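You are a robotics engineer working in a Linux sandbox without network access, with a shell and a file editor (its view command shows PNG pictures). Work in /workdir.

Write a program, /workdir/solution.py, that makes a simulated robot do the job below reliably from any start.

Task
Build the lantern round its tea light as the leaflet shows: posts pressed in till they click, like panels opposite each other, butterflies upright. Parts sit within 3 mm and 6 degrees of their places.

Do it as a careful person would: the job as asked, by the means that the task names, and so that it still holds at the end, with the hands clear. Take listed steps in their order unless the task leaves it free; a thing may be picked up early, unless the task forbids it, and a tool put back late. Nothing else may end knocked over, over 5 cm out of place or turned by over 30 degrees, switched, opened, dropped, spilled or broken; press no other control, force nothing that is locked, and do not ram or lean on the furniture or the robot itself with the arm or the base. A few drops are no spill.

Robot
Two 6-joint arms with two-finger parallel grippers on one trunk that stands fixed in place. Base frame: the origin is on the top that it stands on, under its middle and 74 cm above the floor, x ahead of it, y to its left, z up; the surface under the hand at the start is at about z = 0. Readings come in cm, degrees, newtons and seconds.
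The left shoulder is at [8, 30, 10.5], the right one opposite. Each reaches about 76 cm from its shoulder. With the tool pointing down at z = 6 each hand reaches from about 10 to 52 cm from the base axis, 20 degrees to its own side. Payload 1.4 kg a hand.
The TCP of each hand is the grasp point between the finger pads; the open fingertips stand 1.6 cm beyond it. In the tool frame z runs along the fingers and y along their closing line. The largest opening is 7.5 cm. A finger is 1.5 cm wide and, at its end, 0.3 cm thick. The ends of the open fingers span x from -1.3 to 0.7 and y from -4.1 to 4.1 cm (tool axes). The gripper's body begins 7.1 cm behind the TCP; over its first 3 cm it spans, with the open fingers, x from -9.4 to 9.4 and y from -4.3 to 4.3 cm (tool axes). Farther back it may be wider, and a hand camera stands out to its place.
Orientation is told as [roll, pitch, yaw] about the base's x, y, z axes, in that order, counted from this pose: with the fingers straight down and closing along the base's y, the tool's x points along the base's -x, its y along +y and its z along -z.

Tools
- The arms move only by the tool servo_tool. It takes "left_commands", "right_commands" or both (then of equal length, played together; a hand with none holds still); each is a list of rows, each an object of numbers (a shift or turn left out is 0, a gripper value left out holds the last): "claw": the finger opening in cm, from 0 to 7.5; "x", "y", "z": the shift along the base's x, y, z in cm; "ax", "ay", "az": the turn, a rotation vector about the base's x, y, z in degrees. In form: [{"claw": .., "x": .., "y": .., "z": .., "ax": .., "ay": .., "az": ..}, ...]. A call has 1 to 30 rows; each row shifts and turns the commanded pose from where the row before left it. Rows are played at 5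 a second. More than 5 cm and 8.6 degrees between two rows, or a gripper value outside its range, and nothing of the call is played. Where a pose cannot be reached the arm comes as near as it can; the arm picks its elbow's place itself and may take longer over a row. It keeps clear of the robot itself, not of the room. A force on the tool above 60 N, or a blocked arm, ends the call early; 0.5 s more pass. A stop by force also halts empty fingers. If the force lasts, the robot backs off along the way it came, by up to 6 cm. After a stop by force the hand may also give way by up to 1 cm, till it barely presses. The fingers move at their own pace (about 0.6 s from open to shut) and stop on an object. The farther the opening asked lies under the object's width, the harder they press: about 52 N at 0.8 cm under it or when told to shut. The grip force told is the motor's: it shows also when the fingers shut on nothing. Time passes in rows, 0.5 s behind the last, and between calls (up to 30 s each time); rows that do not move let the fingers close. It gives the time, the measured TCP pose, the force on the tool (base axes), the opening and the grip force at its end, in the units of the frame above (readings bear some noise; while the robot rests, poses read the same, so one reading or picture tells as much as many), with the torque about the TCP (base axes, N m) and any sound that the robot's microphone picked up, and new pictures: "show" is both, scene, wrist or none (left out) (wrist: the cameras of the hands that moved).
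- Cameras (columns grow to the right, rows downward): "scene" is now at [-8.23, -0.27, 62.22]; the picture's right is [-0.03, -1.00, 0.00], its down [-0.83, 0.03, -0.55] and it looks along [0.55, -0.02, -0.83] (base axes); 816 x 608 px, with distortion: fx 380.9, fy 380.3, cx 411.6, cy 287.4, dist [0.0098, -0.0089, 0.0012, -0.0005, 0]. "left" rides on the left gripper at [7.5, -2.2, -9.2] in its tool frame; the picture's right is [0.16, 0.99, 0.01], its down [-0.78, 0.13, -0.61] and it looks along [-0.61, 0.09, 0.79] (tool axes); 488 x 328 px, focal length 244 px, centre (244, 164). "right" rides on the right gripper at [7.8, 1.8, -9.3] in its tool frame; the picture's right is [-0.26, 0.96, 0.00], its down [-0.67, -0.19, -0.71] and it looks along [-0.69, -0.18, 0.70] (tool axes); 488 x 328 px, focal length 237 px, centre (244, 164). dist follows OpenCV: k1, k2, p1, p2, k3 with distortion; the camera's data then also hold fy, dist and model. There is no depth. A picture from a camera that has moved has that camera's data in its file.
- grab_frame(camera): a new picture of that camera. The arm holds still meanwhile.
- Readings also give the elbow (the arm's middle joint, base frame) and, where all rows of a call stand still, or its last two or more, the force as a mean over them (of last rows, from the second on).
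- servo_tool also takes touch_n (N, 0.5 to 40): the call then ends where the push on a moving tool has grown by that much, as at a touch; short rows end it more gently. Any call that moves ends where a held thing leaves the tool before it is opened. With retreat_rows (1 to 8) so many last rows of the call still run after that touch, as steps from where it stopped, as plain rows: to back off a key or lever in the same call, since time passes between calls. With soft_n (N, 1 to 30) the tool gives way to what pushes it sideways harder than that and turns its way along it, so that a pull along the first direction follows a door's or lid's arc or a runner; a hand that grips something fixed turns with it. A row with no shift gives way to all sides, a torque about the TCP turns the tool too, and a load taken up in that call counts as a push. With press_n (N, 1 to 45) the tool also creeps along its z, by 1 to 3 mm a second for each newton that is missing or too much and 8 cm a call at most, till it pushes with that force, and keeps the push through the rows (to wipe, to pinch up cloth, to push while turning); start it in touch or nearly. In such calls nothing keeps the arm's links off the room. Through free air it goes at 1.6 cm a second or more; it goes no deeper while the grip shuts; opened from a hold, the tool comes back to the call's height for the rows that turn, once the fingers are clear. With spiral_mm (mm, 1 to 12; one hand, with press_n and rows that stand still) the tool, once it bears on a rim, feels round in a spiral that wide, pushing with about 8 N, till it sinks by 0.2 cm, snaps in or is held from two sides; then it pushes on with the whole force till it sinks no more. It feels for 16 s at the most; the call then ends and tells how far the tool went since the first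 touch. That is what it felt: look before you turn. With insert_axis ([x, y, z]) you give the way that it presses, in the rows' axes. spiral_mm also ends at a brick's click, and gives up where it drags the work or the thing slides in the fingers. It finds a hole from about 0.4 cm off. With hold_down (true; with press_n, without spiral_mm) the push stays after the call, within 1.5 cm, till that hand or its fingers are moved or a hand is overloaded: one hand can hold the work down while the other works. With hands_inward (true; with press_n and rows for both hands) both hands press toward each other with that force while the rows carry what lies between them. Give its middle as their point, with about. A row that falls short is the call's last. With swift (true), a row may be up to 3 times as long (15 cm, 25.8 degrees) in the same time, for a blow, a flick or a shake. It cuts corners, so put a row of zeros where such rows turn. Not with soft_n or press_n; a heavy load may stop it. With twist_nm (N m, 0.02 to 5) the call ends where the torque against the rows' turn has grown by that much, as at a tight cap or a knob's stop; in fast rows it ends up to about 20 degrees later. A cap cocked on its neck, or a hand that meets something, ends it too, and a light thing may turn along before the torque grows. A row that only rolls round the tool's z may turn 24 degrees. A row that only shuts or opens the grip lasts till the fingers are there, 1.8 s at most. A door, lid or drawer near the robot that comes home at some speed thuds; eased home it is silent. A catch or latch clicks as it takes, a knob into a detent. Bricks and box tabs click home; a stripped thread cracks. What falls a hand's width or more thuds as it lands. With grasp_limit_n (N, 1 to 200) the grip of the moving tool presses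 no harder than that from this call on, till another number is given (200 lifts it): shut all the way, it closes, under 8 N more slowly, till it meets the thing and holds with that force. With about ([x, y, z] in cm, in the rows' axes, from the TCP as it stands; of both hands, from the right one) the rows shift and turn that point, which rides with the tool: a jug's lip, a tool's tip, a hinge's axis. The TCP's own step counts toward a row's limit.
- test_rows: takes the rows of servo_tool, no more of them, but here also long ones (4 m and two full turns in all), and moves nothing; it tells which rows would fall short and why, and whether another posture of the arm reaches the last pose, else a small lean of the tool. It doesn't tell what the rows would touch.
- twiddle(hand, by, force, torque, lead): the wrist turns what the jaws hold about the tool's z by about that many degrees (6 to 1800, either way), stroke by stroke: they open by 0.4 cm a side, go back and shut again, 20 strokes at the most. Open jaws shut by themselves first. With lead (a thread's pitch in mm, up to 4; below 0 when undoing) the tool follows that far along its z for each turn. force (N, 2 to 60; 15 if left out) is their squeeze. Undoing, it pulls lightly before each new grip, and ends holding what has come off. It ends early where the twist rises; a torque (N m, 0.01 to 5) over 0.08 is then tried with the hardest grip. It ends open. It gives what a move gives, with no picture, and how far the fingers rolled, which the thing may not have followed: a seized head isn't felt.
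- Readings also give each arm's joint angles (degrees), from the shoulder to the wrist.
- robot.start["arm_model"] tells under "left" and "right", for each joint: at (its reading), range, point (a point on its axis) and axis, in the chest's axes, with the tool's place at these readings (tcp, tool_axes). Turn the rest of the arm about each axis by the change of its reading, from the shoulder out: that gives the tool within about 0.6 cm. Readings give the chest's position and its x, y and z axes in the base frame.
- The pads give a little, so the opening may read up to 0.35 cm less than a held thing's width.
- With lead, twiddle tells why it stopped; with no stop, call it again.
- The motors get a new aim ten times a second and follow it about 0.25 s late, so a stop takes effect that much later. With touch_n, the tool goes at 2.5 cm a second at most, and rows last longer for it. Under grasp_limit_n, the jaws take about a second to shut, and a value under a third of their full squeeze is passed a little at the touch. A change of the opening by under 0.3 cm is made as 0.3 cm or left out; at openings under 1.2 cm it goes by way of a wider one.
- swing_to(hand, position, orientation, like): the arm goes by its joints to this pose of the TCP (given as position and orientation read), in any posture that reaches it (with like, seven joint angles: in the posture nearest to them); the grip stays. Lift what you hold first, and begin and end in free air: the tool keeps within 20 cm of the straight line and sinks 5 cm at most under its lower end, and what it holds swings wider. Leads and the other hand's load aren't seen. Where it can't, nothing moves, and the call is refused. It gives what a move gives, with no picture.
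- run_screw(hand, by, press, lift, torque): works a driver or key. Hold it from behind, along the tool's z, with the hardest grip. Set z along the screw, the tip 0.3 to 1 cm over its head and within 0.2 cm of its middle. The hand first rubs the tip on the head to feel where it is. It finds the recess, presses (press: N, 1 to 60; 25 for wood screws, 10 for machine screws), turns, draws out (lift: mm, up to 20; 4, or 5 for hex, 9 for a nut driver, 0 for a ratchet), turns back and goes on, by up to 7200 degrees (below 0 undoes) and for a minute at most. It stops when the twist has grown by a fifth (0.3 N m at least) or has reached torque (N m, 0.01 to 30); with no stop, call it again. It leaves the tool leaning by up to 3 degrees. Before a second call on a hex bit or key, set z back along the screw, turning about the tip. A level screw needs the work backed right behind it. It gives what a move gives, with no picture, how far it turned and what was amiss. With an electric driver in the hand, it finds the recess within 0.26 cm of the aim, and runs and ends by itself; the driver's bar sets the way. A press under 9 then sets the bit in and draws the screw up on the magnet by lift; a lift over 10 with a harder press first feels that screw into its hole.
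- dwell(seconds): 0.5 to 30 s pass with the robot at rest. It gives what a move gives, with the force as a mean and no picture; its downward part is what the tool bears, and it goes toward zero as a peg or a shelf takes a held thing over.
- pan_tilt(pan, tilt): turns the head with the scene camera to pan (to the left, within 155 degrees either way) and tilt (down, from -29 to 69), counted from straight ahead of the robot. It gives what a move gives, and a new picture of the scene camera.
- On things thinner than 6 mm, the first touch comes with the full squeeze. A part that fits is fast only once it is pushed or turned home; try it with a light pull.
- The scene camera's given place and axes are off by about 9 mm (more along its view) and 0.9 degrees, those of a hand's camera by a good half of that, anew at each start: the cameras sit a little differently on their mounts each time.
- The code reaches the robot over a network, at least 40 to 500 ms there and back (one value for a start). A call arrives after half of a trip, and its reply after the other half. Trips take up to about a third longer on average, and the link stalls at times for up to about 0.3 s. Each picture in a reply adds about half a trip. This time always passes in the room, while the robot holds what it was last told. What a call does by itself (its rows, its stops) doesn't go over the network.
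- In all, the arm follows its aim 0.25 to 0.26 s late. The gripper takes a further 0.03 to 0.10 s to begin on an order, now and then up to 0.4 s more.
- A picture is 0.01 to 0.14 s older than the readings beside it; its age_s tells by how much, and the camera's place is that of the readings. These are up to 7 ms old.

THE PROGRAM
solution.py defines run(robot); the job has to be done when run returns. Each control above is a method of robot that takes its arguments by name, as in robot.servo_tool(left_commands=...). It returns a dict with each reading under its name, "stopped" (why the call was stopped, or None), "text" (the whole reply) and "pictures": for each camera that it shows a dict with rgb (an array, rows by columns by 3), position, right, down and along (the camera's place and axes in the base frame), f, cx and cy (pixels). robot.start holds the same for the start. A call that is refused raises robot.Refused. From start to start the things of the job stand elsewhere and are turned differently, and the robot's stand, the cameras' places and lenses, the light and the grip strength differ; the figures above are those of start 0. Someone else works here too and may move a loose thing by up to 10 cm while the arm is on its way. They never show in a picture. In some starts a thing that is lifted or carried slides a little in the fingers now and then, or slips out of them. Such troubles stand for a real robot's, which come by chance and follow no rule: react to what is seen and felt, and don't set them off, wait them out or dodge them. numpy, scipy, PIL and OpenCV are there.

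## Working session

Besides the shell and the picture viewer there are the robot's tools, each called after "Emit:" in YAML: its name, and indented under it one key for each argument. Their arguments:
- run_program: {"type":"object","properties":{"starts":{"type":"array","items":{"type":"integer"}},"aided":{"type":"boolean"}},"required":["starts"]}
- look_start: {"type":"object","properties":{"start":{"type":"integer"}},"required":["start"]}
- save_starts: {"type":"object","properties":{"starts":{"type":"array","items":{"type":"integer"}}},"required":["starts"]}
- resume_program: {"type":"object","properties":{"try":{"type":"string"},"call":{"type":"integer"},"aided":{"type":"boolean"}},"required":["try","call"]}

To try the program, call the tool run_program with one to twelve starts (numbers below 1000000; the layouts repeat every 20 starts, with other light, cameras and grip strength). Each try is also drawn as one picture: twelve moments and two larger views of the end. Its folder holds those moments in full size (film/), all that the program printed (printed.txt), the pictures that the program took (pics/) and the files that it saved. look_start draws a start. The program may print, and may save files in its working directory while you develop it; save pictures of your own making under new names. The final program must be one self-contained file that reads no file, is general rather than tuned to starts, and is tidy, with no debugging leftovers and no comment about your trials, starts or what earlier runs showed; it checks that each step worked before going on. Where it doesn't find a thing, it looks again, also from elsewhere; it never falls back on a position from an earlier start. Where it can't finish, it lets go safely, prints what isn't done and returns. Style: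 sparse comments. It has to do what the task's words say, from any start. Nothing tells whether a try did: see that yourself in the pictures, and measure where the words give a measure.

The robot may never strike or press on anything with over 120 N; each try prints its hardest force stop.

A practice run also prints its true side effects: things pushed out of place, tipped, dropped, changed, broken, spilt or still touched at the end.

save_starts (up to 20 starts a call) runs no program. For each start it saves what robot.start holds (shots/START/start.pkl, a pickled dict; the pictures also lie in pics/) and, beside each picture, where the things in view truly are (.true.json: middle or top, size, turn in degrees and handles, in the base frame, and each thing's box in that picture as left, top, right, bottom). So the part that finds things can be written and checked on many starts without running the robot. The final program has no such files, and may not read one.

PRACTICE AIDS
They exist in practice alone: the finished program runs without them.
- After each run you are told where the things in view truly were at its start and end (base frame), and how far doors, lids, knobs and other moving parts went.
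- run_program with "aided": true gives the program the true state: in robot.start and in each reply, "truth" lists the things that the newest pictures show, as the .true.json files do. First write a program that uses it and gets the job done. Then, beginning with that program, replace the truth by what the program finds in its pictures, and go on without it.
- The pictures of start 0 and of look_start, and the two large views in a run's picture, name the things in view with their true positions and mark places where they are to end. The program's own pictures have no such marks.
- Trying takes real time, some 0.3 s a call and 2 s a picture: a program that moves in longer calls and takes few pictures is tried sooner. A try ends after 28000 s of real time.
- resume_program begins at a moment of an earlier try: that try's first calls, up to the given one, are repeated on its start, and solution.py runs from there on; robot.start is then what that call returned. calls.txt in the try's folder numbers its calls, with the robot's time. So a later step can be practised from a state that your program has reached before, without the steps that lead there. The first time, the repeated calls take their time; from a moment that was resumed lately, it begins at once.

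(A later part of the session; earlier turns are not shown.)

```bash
 ("    slides = (0.1, 0.04, 0.15, 0.4, 2, 0.5)\n","    slides, play = (0.1, 0.04, 0.15, 0.4, 2, 0.5), (0.2, 0.2, 0.2, 0.01, 0.01, 3)\n    cue = np.zeros(3)\n"),
 ("    leeway = (0.035, 0.035, 0.1, 0.6, 0.6, 0.8)\n","    leeway, play, cue = (0.035, 0.035, 0.1, 0.6, 0.6, 0.8), (0.2, 0.2, 0.05, 0.01, 0.01, 3), -Z * 11\n"),
 ("    spread = (0.3, 0.3, 0.002, 3, 0.01, 3)\n","    spread, play = (0.3, 0.3, 0.002, 3, 0.01, 3), (0.04, 0.2, 0.3, 1, 0.3, 2)\n    cue = np.array([-3.6, 0, -8.9])\n"),
 ("    leeway, slides = (0.04, 0.04, 0.12, 0.5, 0.5, 0.5), (0.2, 0.1, 0.2, 2, 3, 2)\n","    leeway, slides, play = (0.04, 0.04, 0.12, 0.5, 0.5, 0.5), (0.2, 0.1, 0.2, 2, 3, 2), spread\n"),
 ('''        return super().marks(eye) + [("dyed", np.array(dyed)), ("blue", np.array(tops))]
''','''        return super().marks(eye) + [("dyed", np.array(dyed)), ("blue", np.array(tops))]

    def stock(self, view):
        """Notes its posts and panels; the two most teal of these are the butterfly panels."""
        slots = [self.T @ shift(np.array([-2.32, y, 9.3]) * self.k) for y in self.ROWS]
        band = np.linspace([-2.4, 0, -0.8], [2.4, 0, -0.8], 15)
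        slots.sort(key=lambda T: np.median(sample(view.tint[..., 0], view.project(apply(T, band)))))
        self.parts = [Panel(T, self.k, colour) for T, colour in zip(slots, ("purple", "purple", "teal", "teal"))]
        self.parts += [Post(self.T @ shift(np.array([4.56, y, 9.96]) * self.k), self.k) for y in self.ROWS]
'''))
sub('view',("        self.T = self.tool = self.told\n","        self.T = self.tool = self.told\n        self.located = True\n"))
sub('arm',("    def spaced(self",'''    def boxes(self):
        places, turns, T = chain(self.side, self.q + self.model.x[:6])
        boxes = [(T @ shift([0.5, 0, -10]), [10, 4.5, 3]), (T @ shift([-4.4, 0, -15]), [3.5, 3.5, 5]),
                 (T @ shift([-3, 0, -3.5]), [3.6, 2 + self.opening / 2, 3.6])]
        for a, b in zip(places[1:4], places[2:5]):
            axes = np.array([unit(b - a), turns[1], np.cross(unit(b - a), turns[1])]).T
            boxes.append((pose(axes, (a + b) / 2), [norm(b - a) / 2 + 3, 4, 5]))
        return [(self.model.stand @ T, np.array(half)) for T, half in boxes]

    def spaced(self'''))
EOF
cat > src/dev.py <<'EOF'


import pickle,time,traceback
np.set_printoptions(linewidth=250,suppress=True,precision=2)
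LOG=[];OUT=[None];PUSH=[];JOB=[None]
def trace(*a):
    if OUT[0]: print(*[round(float(x),2) if isinstance(x,(float,np.floating)) else x for x in a],file=OUT[0],flush=True)
_vi=View.__init__
def _init(self,p): _vi(self,p);self.pic=p
View.__init__=_init
_bi=Bench.__init__
def _binit(self,r): JOB[0]=self;_bi(self,r)
Bench.__init__=_binit
def trace_view(arm,v):
    j=JOB[0];th=[(type(t).__name__,t.name,t.T.copy(),t.k,w.name) for w in j.things for t in (w,*w.parts)]
    o=dict(pic=v.pic,T=v.T,things=th,hold=getattr(j,'hold',None),located=v.located)
    if arm: o.update(hand=arm.hand,mount=arm.model.mount,open=arm.opening,q=arm.q,truth=arm.reply.get('truth'))
    LOG.append(o);trace('view',len(LOG)-1,arm.hand if arm else 'scene',v.located,arm.reply['t'] if arm else '')
def trace_push(arm,f):
    PUSH.append((arm.side,arm.aim,arm.q,arm.force,arm.reply[arm.hand+'_moment'],f))
    trace('push',f,arm.force,arm.tool[:3,3],[l for l in arm.reply['text'].split('\n') if l.startswith('heard')])
_run=run
def run(robot):
    OUT[0]=open('out.txt','w');t=time.process_time()
    try: _run(robot)
    except Exception: trace(traceback.format_exc());print(traceback.format_exc()[-150:])
    finally: trace('cpu',time.process_time()-t);pickle.dump(LOG,open('log.pkl','wb'));pickle.dump(PUSH,open('push.pkl','wb'))
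EOF
cat > build.sh <<'EOF'
#!/bin/bash
cd /workdir
cat src/{kin,view,calib,fit,things,arm,job}.py > /tmp/all.py
if [ "$1" = final ]; then grep -vE '^\s*trace(_[a-z]+)?\(' /tmp/all.py > solution.py; else cat /tmp/all.py src/dev.py ${1:+src/$1.py} > solution.py; fi
python3 -c "import solution" && wc -l solution.py
EOF
chmod +x build.sh; ./build.sh
sed -i "s/'things','arm')/'things','arm','job','dev')/" lib.py
cat > t26.py <<'EOF'
from lib import *
from multiprocessing import Pool
cv2.setNumThreads(1)
class Fake:
    def __init__(s,st): s.start=st
    def grab_frame(s,camera): return s.start
def one(s):
    st=pickle.load(open(f'shots/{s}/start.pkl','rb'));b=Builder(Fake(st));T=json.load(open(f'shots/{s}/pics/000_scene.true.json'))['things']
    z0=T[0]['foot_top_z'][0];k=T[0]['size'][0]/10;b.lantern=Lantern(upright([*T[0]['centre'][:2],0],T[0]['yaw']),k);parts=[]
    for t in T:
        if 'yaw' not in t: continue
        P=upright([*t['centre'][:2],t['foot_top_z'][1]-z0],t['yaw']);n=t['name']
        if n.endswith('post'): parts.append(Post(P,k))
        if n.endswith('panel'): parts.append(Panel(P,k,n.split()[0]))
        if n.endswith('light'): tea=TeaLight(P,k)
        if n=='lantern roof': roof=Roof(P,k)
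        if n.endswith('rack'): b.rack=Rack(P@shift(-Z*2.2*k),k)
        if n.endswith('leaflet'): leaf=Leaflet(upright([*t['centre'][:2],0],t['yaw']+90)@shift([-t['size'][1]/2,0,0]))
    b.rack.parts=parts;b.things=[b.lantern,b.rack,tea,roof,leaf];o=f'{s:2d}';t0=time.time()
    def f(p): return '---' if len(p)==1 else f"{p[1].hand[0]}{p[0]:.1f}/{np.degrees(np.arcsin(p[3][0,2])):.0f}"
    def put(part,p):
        for g in (b.things,b.rack.parts):
            if part in g: g.remove(part)
        part.T=b.lantern.T@p[4];b.lantern.parts.append(part);b.busy=p[1]
    b.busy=b.arms[1];p=b.plan(tea,[shift(Z*2.91*k)]);o+=' tea '+f(p)
    if len(p)>1: put(tea,p)
    seats=[shift((c*SOCKET+Z*POST_TOP)*k) for c in CORNERS];o+=' posts';b.busy=b.arms[0]
    while seats:
        p,part=min(((b.plan(q,seats),q) for q in parts if q.name=='post'),key=lambda x:x[0][0]);o+=' '+f(p);put(part,p);seats=[x for x in seats if norm(x[:3,3]-p[4][:3,3])>1]
    pan=sorted(parts,key=lambda p:p.T[0,3]);b.busy=b.arms[0]
    for yaw in (0,180,90,270): o+=' |'+' '.join(f(b.plan(q,[upright([0,0,0],yaw)@shift(np.array([0,SOCKET,9.66])*k)])) for q in (pan[0],pan[3]))
    b.busy=b.arms[1]
    return o+' roof '+f(b.plan(roof,[shift(Z*14.75*k)]))+f' {time.time()-t0:.0f}s'
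if __name__=='__main__':
    for o in Pool(2).imap(one,[s for s in SHOTS if s<20]): print(o)
EOF
OMP_NUM_THREADS=1 python3 t26.py
```

```text
1651 solution.py
 0 tea r2.1/3 posts l1.5/15 l1.8/15 l1.4/15 l1.5/15 |l2.5/16 l2.9/16 |l2.0/16 l2.4/16 |l1.9/16 l2.3/16 |l3.2/22 l3.6/22 roof r1.1/10 4s
 1 tea r1.7/3 posts l1.3/15 l1.5/15 l1.7/15 r2.1/15 |r5.0/16 l3.2/22 |r4.8/16 r6.7/22 |r4.1/10 l2.8/16 |r4.2/10 l3.5/22 roof r0.8/10 4s
 2 tea r2.3/3 posts l1.1/15 l1.5/15 l1.7/15 l1.6/15 |r4.6/22 l8.0/22 |r4.6/22 r9.3/36 |l2.1/16 l2.5/16 |l2.1/16 l2.5/16 roof r1.7/10 4s
 3 tea r2.4/3 posts l0.9/15 l1.2/15 l1.4/15 l1.4/15 |r4.9/22 l3.5/22 |r4.6/22 l7.7/22 |r4.6/22 l2.1/16 |r4.9/22 l2.2/16 roof r1.7/10 4s
 4 tea r2.1/3 posts l1.1/15 l1.1/15 l1.7/15 l1.7/15 |l2.0/16 l2.5/16 |l2.1/16 l2.6/16 |l4.0/22 l4.5/22 |l2.3/16 l2.7/16 roof r2.2/18 4s
 5 tea --- posts l1.6/15 l1.7/15 l2.3/15 r2.1/15 |r3.7/16 --- |r3.4/16 r4.0/22 |r3.7/16 r4.0/22 |r3.6/16 r4.1/22 roof r0.6/10 3s
 6 tea r2.0/3 posts l1.4/15 l1.6/15 l1.8/15 l1.6/15 |l2.1/16 l2.5/16 |l2.2/16 l2.6/16 |l4.0/22 l4.4/22 |r7.7/16 --- roof r0.9/10 4s
 7 tea r1.9/3 posts r2.1/15 r2.0/15 r2.4/22 r1.8/15 |r3.6/16 r4.2/22 |r3.5/16 r4.1/22 |r3.6/16 r4.1/22 |r4.5/22 r4.7/22 roof r1.0/10 4s
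 8 tea --- posts l1.7/15 l1.5/15 r1.8/15 r1.7/15 |r4.3/16 r4.4/16 |--- --- |l2.8/22 l3.1/22 |l2.2/16 l2.5/16 roof r0.7/10 4s
 9 tea r1.8/3 posts l1.9/22 l2.2/22 l2.6/15 r2.6/15 |l2.8/22 l3.3/22 |l4.0/29 l4.5/29 |l2.6/16 l3.1/16 |l3.5/22 l4.0/22 roof r1.3/10 4s
10 tea r2.4/3 posts l1.0/15 l1.5/15 l1.6/15 l1.5/15 |l2.2/16 l2.6/16 |l2.1/16 l2.4/16 |l5.8/22 l6.2/22 |l2.5/22 l2.9/22 roof r2.2/18 4s
11 tea r2.0/3 posts l1.3/15 l1.7/15 l2.1/15 l1.8/15 |r7.3/36 l2.2/16 |r4.4/22 l2.9/22 |r3.6/16 l2.7/22 |r3.7/16 r4.5/22 roof r1.4/10 4s
12 tea r1.9/3 posts l2.0/15 l2.1/15 l2.0/15 r2.1/15 |l3.0/22 l3.4/22 |r3.4/16 r4.3/22 |r3.3/16 r4.1/22 |l3.0/22 l3.4/22 roof r1.2/10 5s
13 tea r2.4/3 posts l1.3/15 l1.3/15 l1.5/15 l1.5/15 |r6.7/29 l2.4/16 |l6.0/10 l2.3/16 |r6.6/29 l3.4/22 |r6.3/29 --- roof r1.9/10 3s
14 tea r2.2/3 posts l1.5/15 l1.5/15 l1.7/15 l1.8/15 |r3.5/16 l3.5/22 |r3.3/16 r4.3/22 |l2.2/16 l2.4/16 |l3.9/16 l3.3/22 roof r1.7/10 4s
15 tea r2.0/3 posts l1.3/15 l1.4/15 l1.7/15 l1.8/15 |r3.7/16 l3.4/22 |r3.5/16 l3.2/22 |r5.0/16 l3.2/22 |r3.5/16 l4.0/22 roof r1.4/10 3s
16 tea r2.1/3 posts l1.5/15 l1.9/15 l2.6/22 l2.8/22 |r7.6/22 --- |r7.6/22 --- |l3.1/22 l3.5/22 |l3.0/22 l3.4/22 roof r1.2/10 4s
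17 tea r2.0/3 posts l1.1/15 l1.2/15 l1.2/15 l1.7/15 |l3.3/22 l3.7/22 |l2.1/16 l2.4/16 |l1.8/16 l2.2/16 |l2.0/16 l2.4/16 roof r1.3/10 3s
19 tea r2.0/3 posts l1.2/15 l1.1/15 l1.8/15 l1.7/15 |l4.3/10 l4.7/10 |l3.7/10 l4.0/10 |r4.9/22 --- |r5.0/22 --- roof r1.1/10 3s
```

```bash
cd /workdir && ls && wc -l src/*.py && cat build.sh && cat src/kin.py src/view.py
```

```text
build.sh
ed.py
lib.py
mont.py
out.txt
pics
plot.py
runs
shots
solution.py
src
src_v1
start0
survey.py
t1.py
t10.py
t11.py
t12.py
t13.py
t14.py
t15.py
t16.py
t17.py
t18.py
t19.py
t2.py
t20.py
t21.py
t22.py
t23.py
t24.py
t25.py
t26.py
t3.py
t4.py
t5.py
t6.py
t7.py
t8.py
t9.py
v
   255 src/arm.py
   154 src/calib.py
    27 src/dev.py
    49 src/ex1.py
    55 src/ex2.py
    57 src/ex3.py
   125 src/exA.py
   129 src/fit.py
   463 src/job.py
   123 src/kin.py
    23 src/kin0.py
     4 src/m1.py
    63 src/m2.py
   128 src/m3.py
   304 src/things.py
   196 src/view.py
  2155 total
#!/bin/bash
cd /workdir
cat src/{kin,view,calib,fit,things,arm,job}.py > /tmp/all.py
if [ "$1" = final ]; then grep -vE '^\s*trace(_[a-z]+)?\(' /tmp/all.py > solution.py; else cat /tmp/all.py src/dev.py ${1:+src/$1.py} > solution.py; fi
python3 -c "import solution" && wc -l solution.py
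import numpy as np
import cv2
from scipy import ndimage
from scipy.optimize import least_squares
from scipy.spatial.transform import Rotation

# ---------------------------------------------------------------- geometry

X, Y, Z = np.eye(3)
DOWN = np.diag([-1.0, 1.0, -1.0])
SIDE = {"left": 1, "right": -1}
LOW = np.array([-148.0, -88, 2, -88, 2, -118])
HIGH = np.array([173.0, 118, 175, 88, 178, 118])
LINKS = np.array([[2, 0, 0], [0, 0, 26.4], [-6, 0, 24.5], [0, 0, 7.4], [0, 0, 0], [4.4, 0, 16.63]])


def norm(v):
    return np.linalg.norm(v, axis=-1)


def unit(v):
    v = np.asarray(v, float)
    return v / np.maximum(norm(v), 1e-12)[..., None]


def wrap(a, period=360.0):
    return (a + period / 2) % period - period / 2


def rot(v):
    return cv2.Rodrigues(np.radians(np.asarray(v, float)))[0]


def rotvec(R):
    return Rotation.from_matrix(R).as_rotvec(degrees=True)


def pose(R, p):
    T = np.eye(4)
    T[:3, :3], T[:3, 3] = R, p
    return T


def shift(p):
    return pose(np.eye(3), p)


def upright(p, yaw):
    return pose(rot(Z * yaw), p)


def inv(T):
    return pose(T[:3, :3].T, -T[:3, :3].T @ T[:3, 3])


def apply(T, points):
    return np.asarray(points, float) @ T[:3, :3].T + T[:3, 3]


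def nudge(T, d):
    return pose(rot(d[3:6]) @ T[:3, :3], T[:3, 3] + d[:3])


def gap(A, B):
    """The shift and turn that nudge B to A."""
    return np.r_[A[:3, 3] - B[:3, 3], rotvec(A[:3, :3] @ B[:3, :3].T)]


def heading(T):
    return np.degrees(np.arctan2(T[1, 0], T[0, 0]))


def tool_pose(p, yaw=0.0, lean=0.0, roll=0.0):
    return pose(rot(Z * yaw) @ rot(-Y * lean) @ rot(X * roll) @ DOWN, p)


def chain(side, q):
    """Joint places, joint axes and the tool's pose."""
    axes = (-side * Z, Y, Y, Y, -side * X, -side * Z)
    R, p = np.eye(3), np.array([6.0, 30.0 * side, 10.5])
    places, turns = [], []
    for axis, angle, link in zip(axes, q - np.array([0, 0, 0, 0, 90, 0]), LINKS):
        places.append(p)
        turns.append(R @ axis)
        R = R @ rot(axis * angle)
        p = p + R @ link
    return np.array(places), np.array(turns), pose(R, p)


def forward(side, q):
    return chain(side, q)[2]


def jacobian(side, q):
    places, turns, T = chain(side, q)
    return np.vstack([np.radians(np.cross(turns, T[:3, 3] - places)).T, turns.T])


def inverse(side, T):
    """Joint angles with the elbow up, or None beyond the arm's length."""
    w = apply(T, -LINKS[5]) - [6.0, 30.0 * side, 10.5]
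    swing = np.degrees(np.arctan2(w[1], w[0]))
    R = rot(-Z * swing) @ T[:3, :3]
    pitch = np.degrees(np.arctan2(R[0, 2], R[2, 2])) % 360
    R = rot(-Y * pitch) @ R
    tilt = np.degrees(np.arctan2(-R[1, 2], R[2, 2]))
    roll = np.degrees(np.arctan2(-R[0, 1], R[0, 0]))
    out = np.hypot(w[0], w[1]) - 2 - 7.4 * np.sin(np.radians(pitch))
    up = w[2] - 7.4 * np.cos(np.radians(pitch))
    upper, fore = norm(LINKS[1]), norm(LINKS[2])
    c = (out ** 2 + up ** 2 - upper ** 2 - fore ** 2) / (2 * upper * fore)
    if abs(c) > 0.985:
        return None
    bend = np.arccos(c)
    shoulder = np.degrees(np.arctan2(out, up) - np.arctan2(fore * np.sin(bend), upper + fore * c))
    elbow = np.degrees(bend + np.arctan2(6, 24.5))
    return np.array([-side * swing, shoulder, elbow, pitch - shoulder - elbow, 90 - side * tilt, -side * roll])


def joint_room(q):
    return -99.0 if q is None else float(np.minimum(q - LOW, HIGH - q).min())


# ---------------------------------------------------------------- pictures


def blur(image, sigma):
    return cv2.GaussianBlur(image, (0, 0), sigma)


def grow(mask, pixels):
    kernel = cv2.getStructuringElement(cv2.MORPH_ELLIPSE, (2 * abs(pixels) + 1,) * 2)
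    return (cv2.dilate if pixels > 0 else cv2.erode)(mask.astype(np.uint8), kernel) > 0


def sample(image, uv):
    flat = np.nan_to_num(uv.reshape(-1, 2)).astype(np.float32)
    n = len(flat)
    flat = np.vstack([flat, np.zeros((-n % 256 + 256, 2), np.float32)]).reshape(-1, 256, 2)
    out = cv2.remap(image, flat, None, cv2.INTER_LINEAR, borderMode=cv2.BORDER_REPLICATE)
    return out.reshape((-1,) + image.shape[2:])[:n].reshape(uv.shape[:-1] + image.shape[2:])


class View:
    """A picture with its camera's pose T (axes: right, down, along)."""

    def __init__(self, picture):
        self.rgb = np.ascontiguousarray(picture["rgb"])
        self.h, self.w = self.rgb.shape[:2]
        self.f = picture["f"]
        self.K = np.array([[self.f, 0, picture["cx"] - 0.5],
                           [0, picture.get("fy", self.f), picture["cy"] - 0.5], [0, 0, 1]])
        self.dist = np.array(picture.get("dist", np.zeros(5)), float)
        u, _, vt = np.linalg.svd(np.array([picture[k] for k in ("right", "down", "along")]).T)
        self.told = pose(u @ vt, picture["position"])
        self.T = self.tool = self.told
        self.located = True
        self.log = np.log(self.rgb.astype(np.float32) + 10)
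        soft = blur(self.log, 0.8)
        self.colour = blur(self.rgb.astype(np.float32), 0.6)
        self.pale = self.colour @ np.float32([0.55, 0, 0.45])
        self.blue = self.colour @ np.float32([0, 0, 1])
        self.wood = self.colour @ np.float32([1, -0.3, -0.7])
        self.teal = self.colour @ np.float32([-1.3, 0.5, 0.5])
        self.purple = self.colour @ np.float32([0.35, -1.15, 0.65])
        self.dyed = np.maximum(self.teal, self.purple)
        self.hand = np.zeros((self.h, self.w), np.float32)
        self.light = soft.mean(2)
        self.tint = np.dstack([soft[..., 1] - soft[..., 0], soft[..., 1] - soft[..., 2]])
        self.grey = -100 * norm(self.tint)

    @property
    def eye(self):
        return self.T[:3, 3]

    def project(self, points):
        c = (points - self.eye) @ self.T[:3, :3]
        xy = c[..., :2] / np.maximum(c[..., 2:], 0.1)
        if self.dist.any():
            k1, k2, p1, p2, k3 = self.dist
            x, y = np.clip(xy[..., 0], -2, 2), np.clip(xy[..., 1], -2, 2)
            r = np.minimum(x * x + y * y, 3)
            xy = xy * (1 + r * (k1 + r * (k2 + r * k3)))[..., None] + np.stack(
                [2 * p1 * x * y + p2 * (r + 2 * x * x), p1 * (r + 2 * y * y) + 2 * p2 * x * y], -1)
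        return xy * self.K[[0, 1], [0, 1]] + self.K[:2, 2]

    def bearings(self, uv):
        uv = np.asarray(uv, float)
        xy = cv2.undistortPoints(uv.reshape(-1, 1, 2), self.K, self.dist).reshape(uv.shape)
        return unit(np.concatenate([xy, np.ones_like(xy[..., :1])], -1))

    def on_level(self, uv, z):
        d = self.bearings(uv) @ self.T[:3, :3].T
        return self.eye + d * (z - self.eye[2]) / np.minimum(d[..., 2:], -1e-3)

    def inside(self, uv, margin=2):
        return ((uv >= margin) & (uv <= np.array([self.w, self.h]) - 1 - margin)).all(-1)

    def shows(self, points):
        uv = self.project(points)
        clear = (sample(self.hand, uv) < 0.5) | (apply(inv(self.tool), points)[..., 0] > 0.6)
        return clear & self.inside(uv, 3) & ((points - self.eye) @ self.T[:3, 2] > 1)


def commonest(tints):
    counts, ea, eb = np.histogram2d(*tints.T, bins=100, range=[[-1.5, 1.5]] * 2)
    i, j = np.unravel_index(np.argmax(blur(counts, 1.0)), counts.shape)
    return np.array([ea[i], eb[j]]) + 0.015


PITCH = 2.0


class Grid:
    """The lines of the cutting mat in one picture; they tell where its camera truly is."""

    def __init__(self, view):
        self.view = view
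        self.rays = self.normals = np.zeros((0, 3))
        view.mat = np.zeros((view.h, view.w), bool)
        tint = blur(view.tint, 1.2)
        v, u = np.mgrid[0:view.h:4, 0:view.w:4]
        ground = view.on_level(np.dstack([u, v]), 0.0)
        green = (norm(ground - [25, 0, 0]) < 32) & (tint[v, u, 0] > 0.08) & (tint[v, u, 0] < 0.95)
        green &= view.light[v, u] > np.log(62)
        if green.sum() < 100:
            return
        view.mat_tint = commonest(tint[v, u][green])
        view.mat = norm(tint - view.mat_tint) < 0.09 + 0.1 * view.mat_tint[0]
        g = blur(view.log.mean(2), 0.9)
        gx, gy, xx, yy, xy = (cv2.Sobel(g, cv2.CV_32F, *o) / s for o, s in
                              (((1, 0), 8), ((0, 1), 8), ((2, 0), 4), ((0, 2), 4), ((1, 1), 4)))
        angle = 0.5 * np.arctan2(-2 * blur(xy, 1.5), blur(yy - xx, 1.5))
        nx, ny = np.cos(angle), np.sin(angle)
        curve = -(xx * nx * nx + 2 * xy * nx * ny + yy * ny * ny)
        step = (gx * nx + gy * ny) / np.maximum(curve, 1e-6)
        ridge = grow(view.mat, -2) & (curve > 0.003) & (curve < 0.09) & (np.abs(step) < 0.55)
        ridge[:2], ridge[-2:], ridge[:, :2], ridge[:, -2:] = False, False, False, False
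        if ridge.sum() < 150:
            return
        strength = np.hypot(2 * blur(xy, 1.5), blur(yy - xx, 1.5)) * curve
        v, u = np.nonzero(ridge & (strength > np.percentile(strength[ridge], 35)))
        n = np.stack([nx[v, u], ny[v, u]], 1)
        uv = np.stack([u, v], 1) + n * step[v, u, None]
        self.rays = view.bearings(uv)
        self.normals = unit(np.cross(self.rays, view.bearings(uv + n[:, ::-1] * [1, -1])))

    def level(self, R):
        """Turns the camera's axes R (in the mat's frame) till the lines run along x and y."""
        for width in (0.15, 0.12, 0.1, 0.08, 0.06, 0.05, 0.05, 0.05):
            n = self.normals @ R.T
            along = np.eye(3)[np.argmin(np.abs(n[:, :2]), 1)]
            r = (n * along).sum(1)
            w = np.exp(-0.5 * (r / width) ** 2) * (self.rays @ R[2] < -0.4)
            J = np.cross(n, along)
            R = rot(np.degrees(np.linalg.solve((J.T * w) @ J + np.eye(3), -1.5 * (J.T * w) @ r))) @ R
        return R

    def crossings(self, T):
        d = self.rays @ T[:3, :3].T
        keep = d[:, 2] < -0.35
        d, n = d[keep], self.normals[keep] @ T[:3, :3].T
        axis = np.argmax(np.abs(n[:, :2]), 1)
        keep = np.abs(n[:, :2]).min(1) < 0.25 * np.abs(n[:, :2]).max(1)
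        d, axis = d[keep], axis[keep]
        far = -T[2, 3] / d[:, 2]
        return d, axis, far, T[axis, 3] + far * d[np.arange(len(d)), axis]

    def lock(self, T, stretch, turns=(0.0,)):
        """The height, heading and phase near T at which the lines fall in step."""
        best = (-1.0, T)
        scales = np.exp(np.arange(-stretch, stretch, 0.006))
        for turn in turns:
            R = rot(Z * turn) @ T[:3, :3]
            d, axis, _, u = self.crossings(pose(R, [0, 0, T[2, 3]]))
            every = max(1, len(u) // 2000)
            d, axis, u = d[::every], axis[::every], u[::every]
            waves = np.exp(2j * np.pi / PITCH * np.outer(scales, u)) * d[:, 2] ** 2
            sums = np.stack([waves[:, axis == k].sum(1) for k in (0, 1)], 1)
            k = np.argmax(np.abs(sums).sum(1))
            if np.abs(sums[k]).sum() > best[0]:
                xy = T[:2, 3] + wrap(-np.angle(sums[k]) * PITCH / (2 * np.pi) - T[:2, 3], PITCH)
                best = (np.abs(sums[k]).sum(), pose(R, np.r_[xy, T[2, 3] * scales[k]]))
        return best[1]

    def refine(self, T):
        """The pose that puts the lines on the lattice, its information and the share that fits."""
        for width in (2.5, 2.0, 1.5, 1.2, 1.0, 0.8, 0.6, 0.5, 0.5):
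            d, axis, far, u = self.crossings(T)
            m = np.eye(3)[axis]
            m[:, 2] = -d[np.arange(len(d)), axis] / d[:, 2]
            pixels = self.view.f / (far * norm(m))
            r = wrap(u, PITCH) * pixels
            J = np.hstack([m, np.radians(far[:, None] * np.cross(d, m))]) * pixels[:, None]
            w = np.exp(-0.5 * (r / np.minimum(width, 0.17 * PITCH * pixels)) ** 2) * (PITCH * pixels > 5)
            H = (J.T * w) @ J
            T = nudge(T, np.linalg.solve(H + np.eye(6), -(J.T * w) @ r))
        wide = PITCH * pixels > 5
        hits = (np.abs(r) < 0.6) - 1.2 / (PITCH * pixels)
        share = min(hits[wide & (axis == k)].sum() / ((wide & (axis == k)).sum() + 60) for k in (0, 1))
        return T, H, share

    def locate(self, T):
        """The camera's pose in the mat's frame, begun from T, with its information; or None."""
        if len(self.rays) < 100:
            return None
        found = self.refine(self.lock(T, 0.04))
        if found[2] < 0.6:
            levelled = pose(self.level(T[:3, :3]), T[:3, 3])
            other = self.refine(self.lock(levelled, 0.16, (-1.2, -0.6, 0, 0.6, 1.2)))
            found = max(found, self.refine(other[0]), key=lambda f: f[2])
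        found[0][:2, 3] = T[:2, 3] + wrap(found[0][:2, 3] - T[:2, 3], PITCH)
        return found if found[2] > 0.35 else None

    def heading(self):
        n = self.normals @ self.view.T[:3, :3].T
        return np.degrees(np.angle(np.exp(4j * np.arctan2(n[:, 1], n[:, 0])).sum())) / 4
```

```bash
cd /workdir && cat src/calib.py src/fit.py
```

```text
# ---------------------------------------------------------------- where an arm truly is


def read_pose(reply, hand):
    R = Rotation.from_euler("xyz", reply[hand + "_orientation"], degrees=True).as_matrix()
    return pose(R @ DOWN, reply[hand + "_position"])


def carry(arm):
    """How a small shift and turn look from a point that lies arm away."""
    A = np.eye(6)
    A[:3, 3:] = np.radians(np.cross(np.eye(3), arm)).T
    return A


def finger_edges(opening):
    edges = []
    for s in (1, -1):
        tip, knee, root, nail, heel, back = np.array(
            [[0.51, 0.28, 1.53], [0.587, 0.734, -1.24], [0.59, 2.313, -5], [0.51, 0, 1.53],
             [-0.85, 0.02, 1.14], [-4.46, 0.21, -3]]) * [1, s, 1] + Y * s * opening / 2
        edges += [[tip, knee, tip + Y * s], [knee, root, knee + Y * s], [nail, tip, tip + Z]]
        edges += [[heel, back, heel - Y * s]] * (opening > 2.5)
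    return np.array(edges)


def hand_mask(view, opening):
    mask = np.zeros((view.h, view.w), np.uint8)
    blade = np.array([[0.55, 0, 1.6], [0.55, 0.3, 1.6], [-0.5, 0, 1.6], [0.6, 0.75, -1.2], [-7.5, 0.4, -7], [0.6, 0, -7]])
    heel = np.array([[0.6, 0.75, -1.2], [0.6, 2.4, -5], [0.7, 2.7, -7.2], [0.6, 0, -7], [0.6, 0, -1.2]])
    parts = [part * [1, s, 1] + Y * s * opening / 2 for part in (blade, heel) for s in (1, -1)]
    for part in parts + [[[0.9, y, z] for y in (-6.5, 6.5) for z in (-6.7, -12)]]:
        cv2.fillConvexPoly(mask, cv2.convexHull(view.project(apply(view.tool, part)).round().astype(np.int32)), 1)
    return grow(mask, 2).astype(np.float32)


class Calibration:
    """Joint offsets, camera mount, stand and wrist sag, filtered from the hand camera's true poses."""

    SPREAD = np.r_[1.5, 0.6, 0.7, 3, 3, 3, [0.6] * 3, [0.4] * 3, 2.5, 2.5, 1, 0.3, 0.6, 1.5, 0.012, 0.012]
    PLAY = np.array([0.18, 0.05, 0.03, 0.03, 0.1, 0.1])
    SLOP = np.array([0.1, 0.05, 0.05, 0.1, 0.1, 0.08])

    def __init__(self, side, mount):
        self.side, self.told_mount = side, mount
        self.x = np.r_[np.zeros(16), -0.9, 0, 0.035, 0.05]
        self.P = np.diag(self.SPREAD ** 2)
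        self.play = np.zeros(6)
        self.local = (np.zeros(6), np.zeros(6))
        self.fixes = 0

    @property
    def mount(self):
        return nudge(self.told_mount, self.x[6:12])

    @property
    def stand(self):
        return pose(rot(self.x[15:18]), self.x[12:15])

    def see_fingers(self, view, opening):
        """Learns the camera's mount from the fingers' outline; tells whether it was seen."""
        kept, view.T = view.T, np.eye(4)
        grey = view.colour.mean(2)
        x = self.x[6:12].copy()

        def edges(m):
            return apply(inv(nudge(self.told_mount, m)), finger_edges(opening))

        rough = Sight(view, edges, blur(np.minimum(grey, 115), 2.0))
        rough.lay(x)
        steps = np.mgrid[-10:11, -10:11, -10:11].reshape(3, -1).T * 0.17
        uv = view.project(rough.points(x)[::2] - (steps @ self.told_mount[:3, :3])[:, None])
        x[:3] += steps[np.argmax(rough.slopes(uv, rough.normal[::2]).sum(1))]
        fit = Fit([Sight(view, lambda m: edges(np.r_[m, x[3:]]), grey)], x[:3], [1] * 3, (4, 2))
        fit = Fit([Sight(view, edges, grey)], np.r_[fit.x, x[3:]], [1] * 6, (2, 1.5, 1.5))
        view.T = kept
        if fit.share < 0.7:
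            return False
        gain = self.P[:, 6:12] @ np.linalg.inv(self.P[6:12, 6:12] + 4 * fit.cover + np.eye(6) * 0.03 ** 2)
        self.x += gain @ (fit.x - self.x[6:12])
        self.P -= gain @ self.P[6:12]
        return True

    def moved(self, dq):
        self.play = np.clip(self.play - dq, -self.PLAY, self.PLAY)

    def levers(self, q):
        places, turns, T = chain(self.side, q)
        return (turns * np.cross(apply(T, [-3, 0, -11]) - places, -Z)).sum(1)[3:5]

    def offsets(self, q, local=True):
        d = self.x[:6] + self.play
        d[3:5] += self.x[18:] * self.levers(q)
        return d + local * self.local[1] * np.exp(-(norm(q - self.local[0]) / 40) ** 2)

    def tool(self, q, local=True):
        return self.stand @ forward(self.side, q + self.offsets(q, local))

    def joints(self, T):
        q = inverse(self.side, inv(self.stand) @ T)
        return None if q is None else q - self.offsets(q - self.x[:6])

    def camera(self, q):
        """The camera's pose and how it changes with the unknowns."""
        tool = self.tool(q, False)
        T = tool @ self.mount
        J = np.zeros((6, 20))
        J[:, :6] = (carry(T[:3, 3] - tool[:3, 3]) @ np.kron(np.eye(2), self.stand[:3, :3])
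                    @ jacobian(self.side, q + self.offsets(q, False)))
        J[:, 6:12] = np.kron(np.eye(2), tool[:3, :3])
        J[:, 12:18] = carry(T[:3, 3] - self.x[12:15])
        J[:, 18:] = J[:, 3:5] * self.levers(q)
        return T, J

    def place(self, view, q, mat, landmark=None):
        """Gives the view its true pose and learns from it; tells whether the grid was read."""
        T, J = self.camera(q)
        slop = (J[:, :6] * self.SLOP ** 2) @ J[:, :6].T + np.eye(6) * 0.025 ** 2
        grid, found = Grid(view), None
        leans = [(0, 0)] + [(a, b) for a in (-4, 4) for b in (-4, 4)] * (self.fixes < 3)
        for a, b in leans:
            found = grid.locate(inv(mat) @ nudge(T, np.r_[0, 0, 0, a, b, 0]))
            if found is not None:
                break
        view.located = False
        if found is not None:
            turn = np.kron(np.eye(2), mat[:3, :3])
            seen, noise = mat @ found[0], turn @ np.linalg.inv(found[1] + np.eye(6)) @ turn.T
            view.T, view.tool = seen, seen @ inv(self.mount)
            cells = landmark(view) if landmark else np.zeros(3)
            if cells is not None:
                seen = shift(cells) @ seen
                e = gap(seen, T)
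                view.located = e @ np.linalg.solve(J @ self.P @ J.T + slop + noise, e) < 150
        if view.located:
            before = self.x.copy()
            doubt = max(1.0, e @ np.linalg.solve(J @ self.P @ J.T + slop + noise, e) / 10) ** 2
            doubt *= 1 if norm(q - self.local[0]) > 10 else 30
            for _ in range(3):
                gain = self.P @ J.T @ np.linalg.inv(J @ self.P @ J.T + doubt * (slop + noise))
                self.x = before + gain @ (gap(seen, T) + J @ (self.x - before))
                T, J = self.camera(q)
            keep = np.eye(20) - gain @ J
            self.P = keep @ self.P @ keep.T + doubt * gain @ (slop + noise) @ gain.T
            T = nudge(T, slop @ np.linalg.solve(slop + noise, gap(seen, T)))
            true = inverse(self.side, inv(self.stand) @ T @ inv(self.mount))
            if true is not None:
                self.local = (q.copy(), true - q - self.offsets(q, False))
            self.fixes += 1
        view.tool = self.tool(q)
        view.T = view.tool @ self.mount
        return view.located


# ---------------------------------------------------------------- fitting edge models

CORNERS = np.array([[1.0, 1, 0], [-1, 1, 0], [-1, -1, 0], [1, -1, 0]])


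def outline(points, sign=1):
    """Edges round a face, each as: one end, the other end, a point on its brighter side."""
    a = np.asarray(points, float)
    b = np.roll(a, -1, 0)
    return np.stack([a, b, (a + b) / 2 + sign * 0.1 * unit(a.mean(0) - (a + b) / 2)], 1)


def circle(radius, z, count=16):
    a = np.arange(count) * 2 * np.pi / count
    return np.stack([radius * np.cos(a), radius * np.sin(a), np.full(count, z)], 1)


def behind(eye, points, boxes):
    """Which points a box (its pose, its half sizes) hides from the eye."""
    hidden = np.zeros(len(points), bool)
    for T, half in boxes:
        e, p = apply(inv(T), eye), apply(inv(T), points)
        d = np.where(np.abs(p - e) < 1e-9, 1e-9, p - e)
        a, b = (-np.asarray(half) - e) / d, (np.asarray(half) - e) / d
        enter, leave = np.minimum(a, b).max(1), np.maximum(a, b).min(1)
        hidden |= (enter < leave) & (enter < 0.998) & (leave > 0)
    return hidden


class Sight:
    """The edges of a model (a function of its parameters) as one view should show them."""

    def __init__(self, view, edges, image, boxes=None, contrast=6.0):
        self.view, self.edges, self.image = view, edges, image
        self.boxes, self.contrast = boxes, contrast

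    def points(self, x):
        edges = self.edges(x)[self.edge]
        return edges[:, 0] + self.along[:, None] * (edges[:, 1] - edges[:, 0])

    def lay(self, x):
        view = self.view
        ends = view.project(self.edges(x))
        counts = np.clip(np.round(norm(ends[:, 1] - ends[:, 0]) / 2.0 - 0.5), 1, 40).astype(int)
        self.edge = np.repeat(np.arange(len(ends)), counts)
        self.along = np.concatenate([(np.arange(n) + 1) / (n + 1) for n in counts])
        normal = unit(ends[:, 1] - ends[:, 0])[:, ::-1] * [1, -1]
        normal *= np.where(((ends[:, 2] - ends[:, 0]) * normal).sum(1) < 0, -1, 1)[:, None]
        points = self.points(x)
        uv = view.project(points)
        keep = view.shows(points)
        if self.boxes:
            keep &= ~behind(view.eye, points, self.boxes(x))
        self.edge, self.along, self.uv = self.edge[keep], self.along[keep], uv[keep]
        self.normal = normal[self.edge]

    def slopes(self, uv, normal):
        d = sample(self.image, uv + 0.7 * normal) - sample(self.image, uv - 0.7 * normal)
        return d if self.image.ndim == 2 else norm(d)

    def support(self, x):
        s = self.slopes(self.view.project(self.points(x)), self.normal)
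        return s / (np.abs(s) + 2 * self.contrast)

    def match(self, x, reach):
        self.lay(x)
        steps = np.arange(-np.ceil(2 * reach) - 1, np.ceil(2 * reach) + 2) / 2
        normal = self.normal[:, None]
        s = self.slopes(self.uv[:, None] + steps[:, None] * normal, normal)
        before, here, after = s[:, :-2], s[:, 1:-1], s[:, 2:]
        peaks = (here >= before) & (here > after) & (here > self.contrast)
        score = peaks * np.sqrt(np.abs(here)) * np.exp(-0.5 * (steps[1:-1] / reach) ** 2)
        at = np.arange(len(s)), np.argmax(score, 1)
        fine = 0.25 * (after - before)[at] / np.maximum((2 * here - before - after)[at], 1e-6)
        self.found = self.uv + (steps[1:-1][at[1]] + np.clip(fine, -0.5, 0.5))[:, None] * self.normal
        self.weight = peaks[at] * np.abs(here[at]) / (np.abs(here[at]) + self.contrast)

    def misses(self, x):
        return ((self.view.project(self.points(x)) - self.found) * self.normal).sum(1)


class Fit:
    """Draws a model's edges onto those in the pictures; x is held to its start by the given spread."""

    def __init__(self, sights, x, spread, reaches=(5, 3, 2, 1.5), prior=None):
        x = np.array(x, float)
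        prior = x.copy() if prior is None else np.asarray(prior, float)
        n = len(x)
        hold = np.r_[spread, [0.4] * len(sights)] ** -2.0
        bleed = np.zeros(len(sights))
        for reach in reaches:
            rows, misses = [], []
            for k, s in enumerate(sights):
                s.match(x, reach)
                r = s.misses(x)
                J = np.zeros((len(r), len(hold)))
                for i in range(n):
                    J[:, i] = (s.misses(x + 1e-3 * np.eye(n)[i]) - r) / 1e-3
                J[:, n + k] = s.image.ndim == 2
                rows.append(J)
                misses.append(r)
            J, r0 = np.vstack(rows), np.concatenate(misses)
            weight = np.concatenate([s.weight for s in sights])
            step = np.r_[np.zeros(n), bleed]
            for width in (0.8, 0.6, 0.45, 0.35):
                r = r0 + J @ step
                w = 3 * weight / (1 + (r / (width * reach)) ** 2) ** 2
                H = (J.T * w) @ J + np.diag(hold)
                step -= np.linalg.solve(H, (J.T * w) @ r + hold * (step + np.r_[x - prior, 0 * bleed]))
            x, bleed = x + step[:n], step[n:]
        good = (weight > 0) & (np.abs(r0 + J @ step) < 0.8)
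        for s, part in zip(sights, np.split(good, np.cumsum([len(m) for m in misses]))):
            s.good = part
        self.x, self.cover = x, np.linalg.inv(H)[:n, :n]
        self.count, self.share = int(good.sum()), good.sum() / (len(good) + 3)


def silhouette(eye, T, half):
    """The edges that bound a box as the eye sees it, each with the box's middle as third point."""
    e, edges = apply(inv(T), eye), []
    for a, b, c in ((0, 1, 2), (1, 2, 0), (2, 0, 1)):
        for sb, sc in CORNERS[:, :2]:
            if (sb * e[b] > half[b]) != (sc * e[c] > half[c]):
                p = np.zeros((3, 3))
                p[:2, a], p[:2, b], p[:2, c] = (half[a], -half[a]), sb * half[b], sc * half[c]
                edges.append(p)
    return apply(T, np.array(edges))
```

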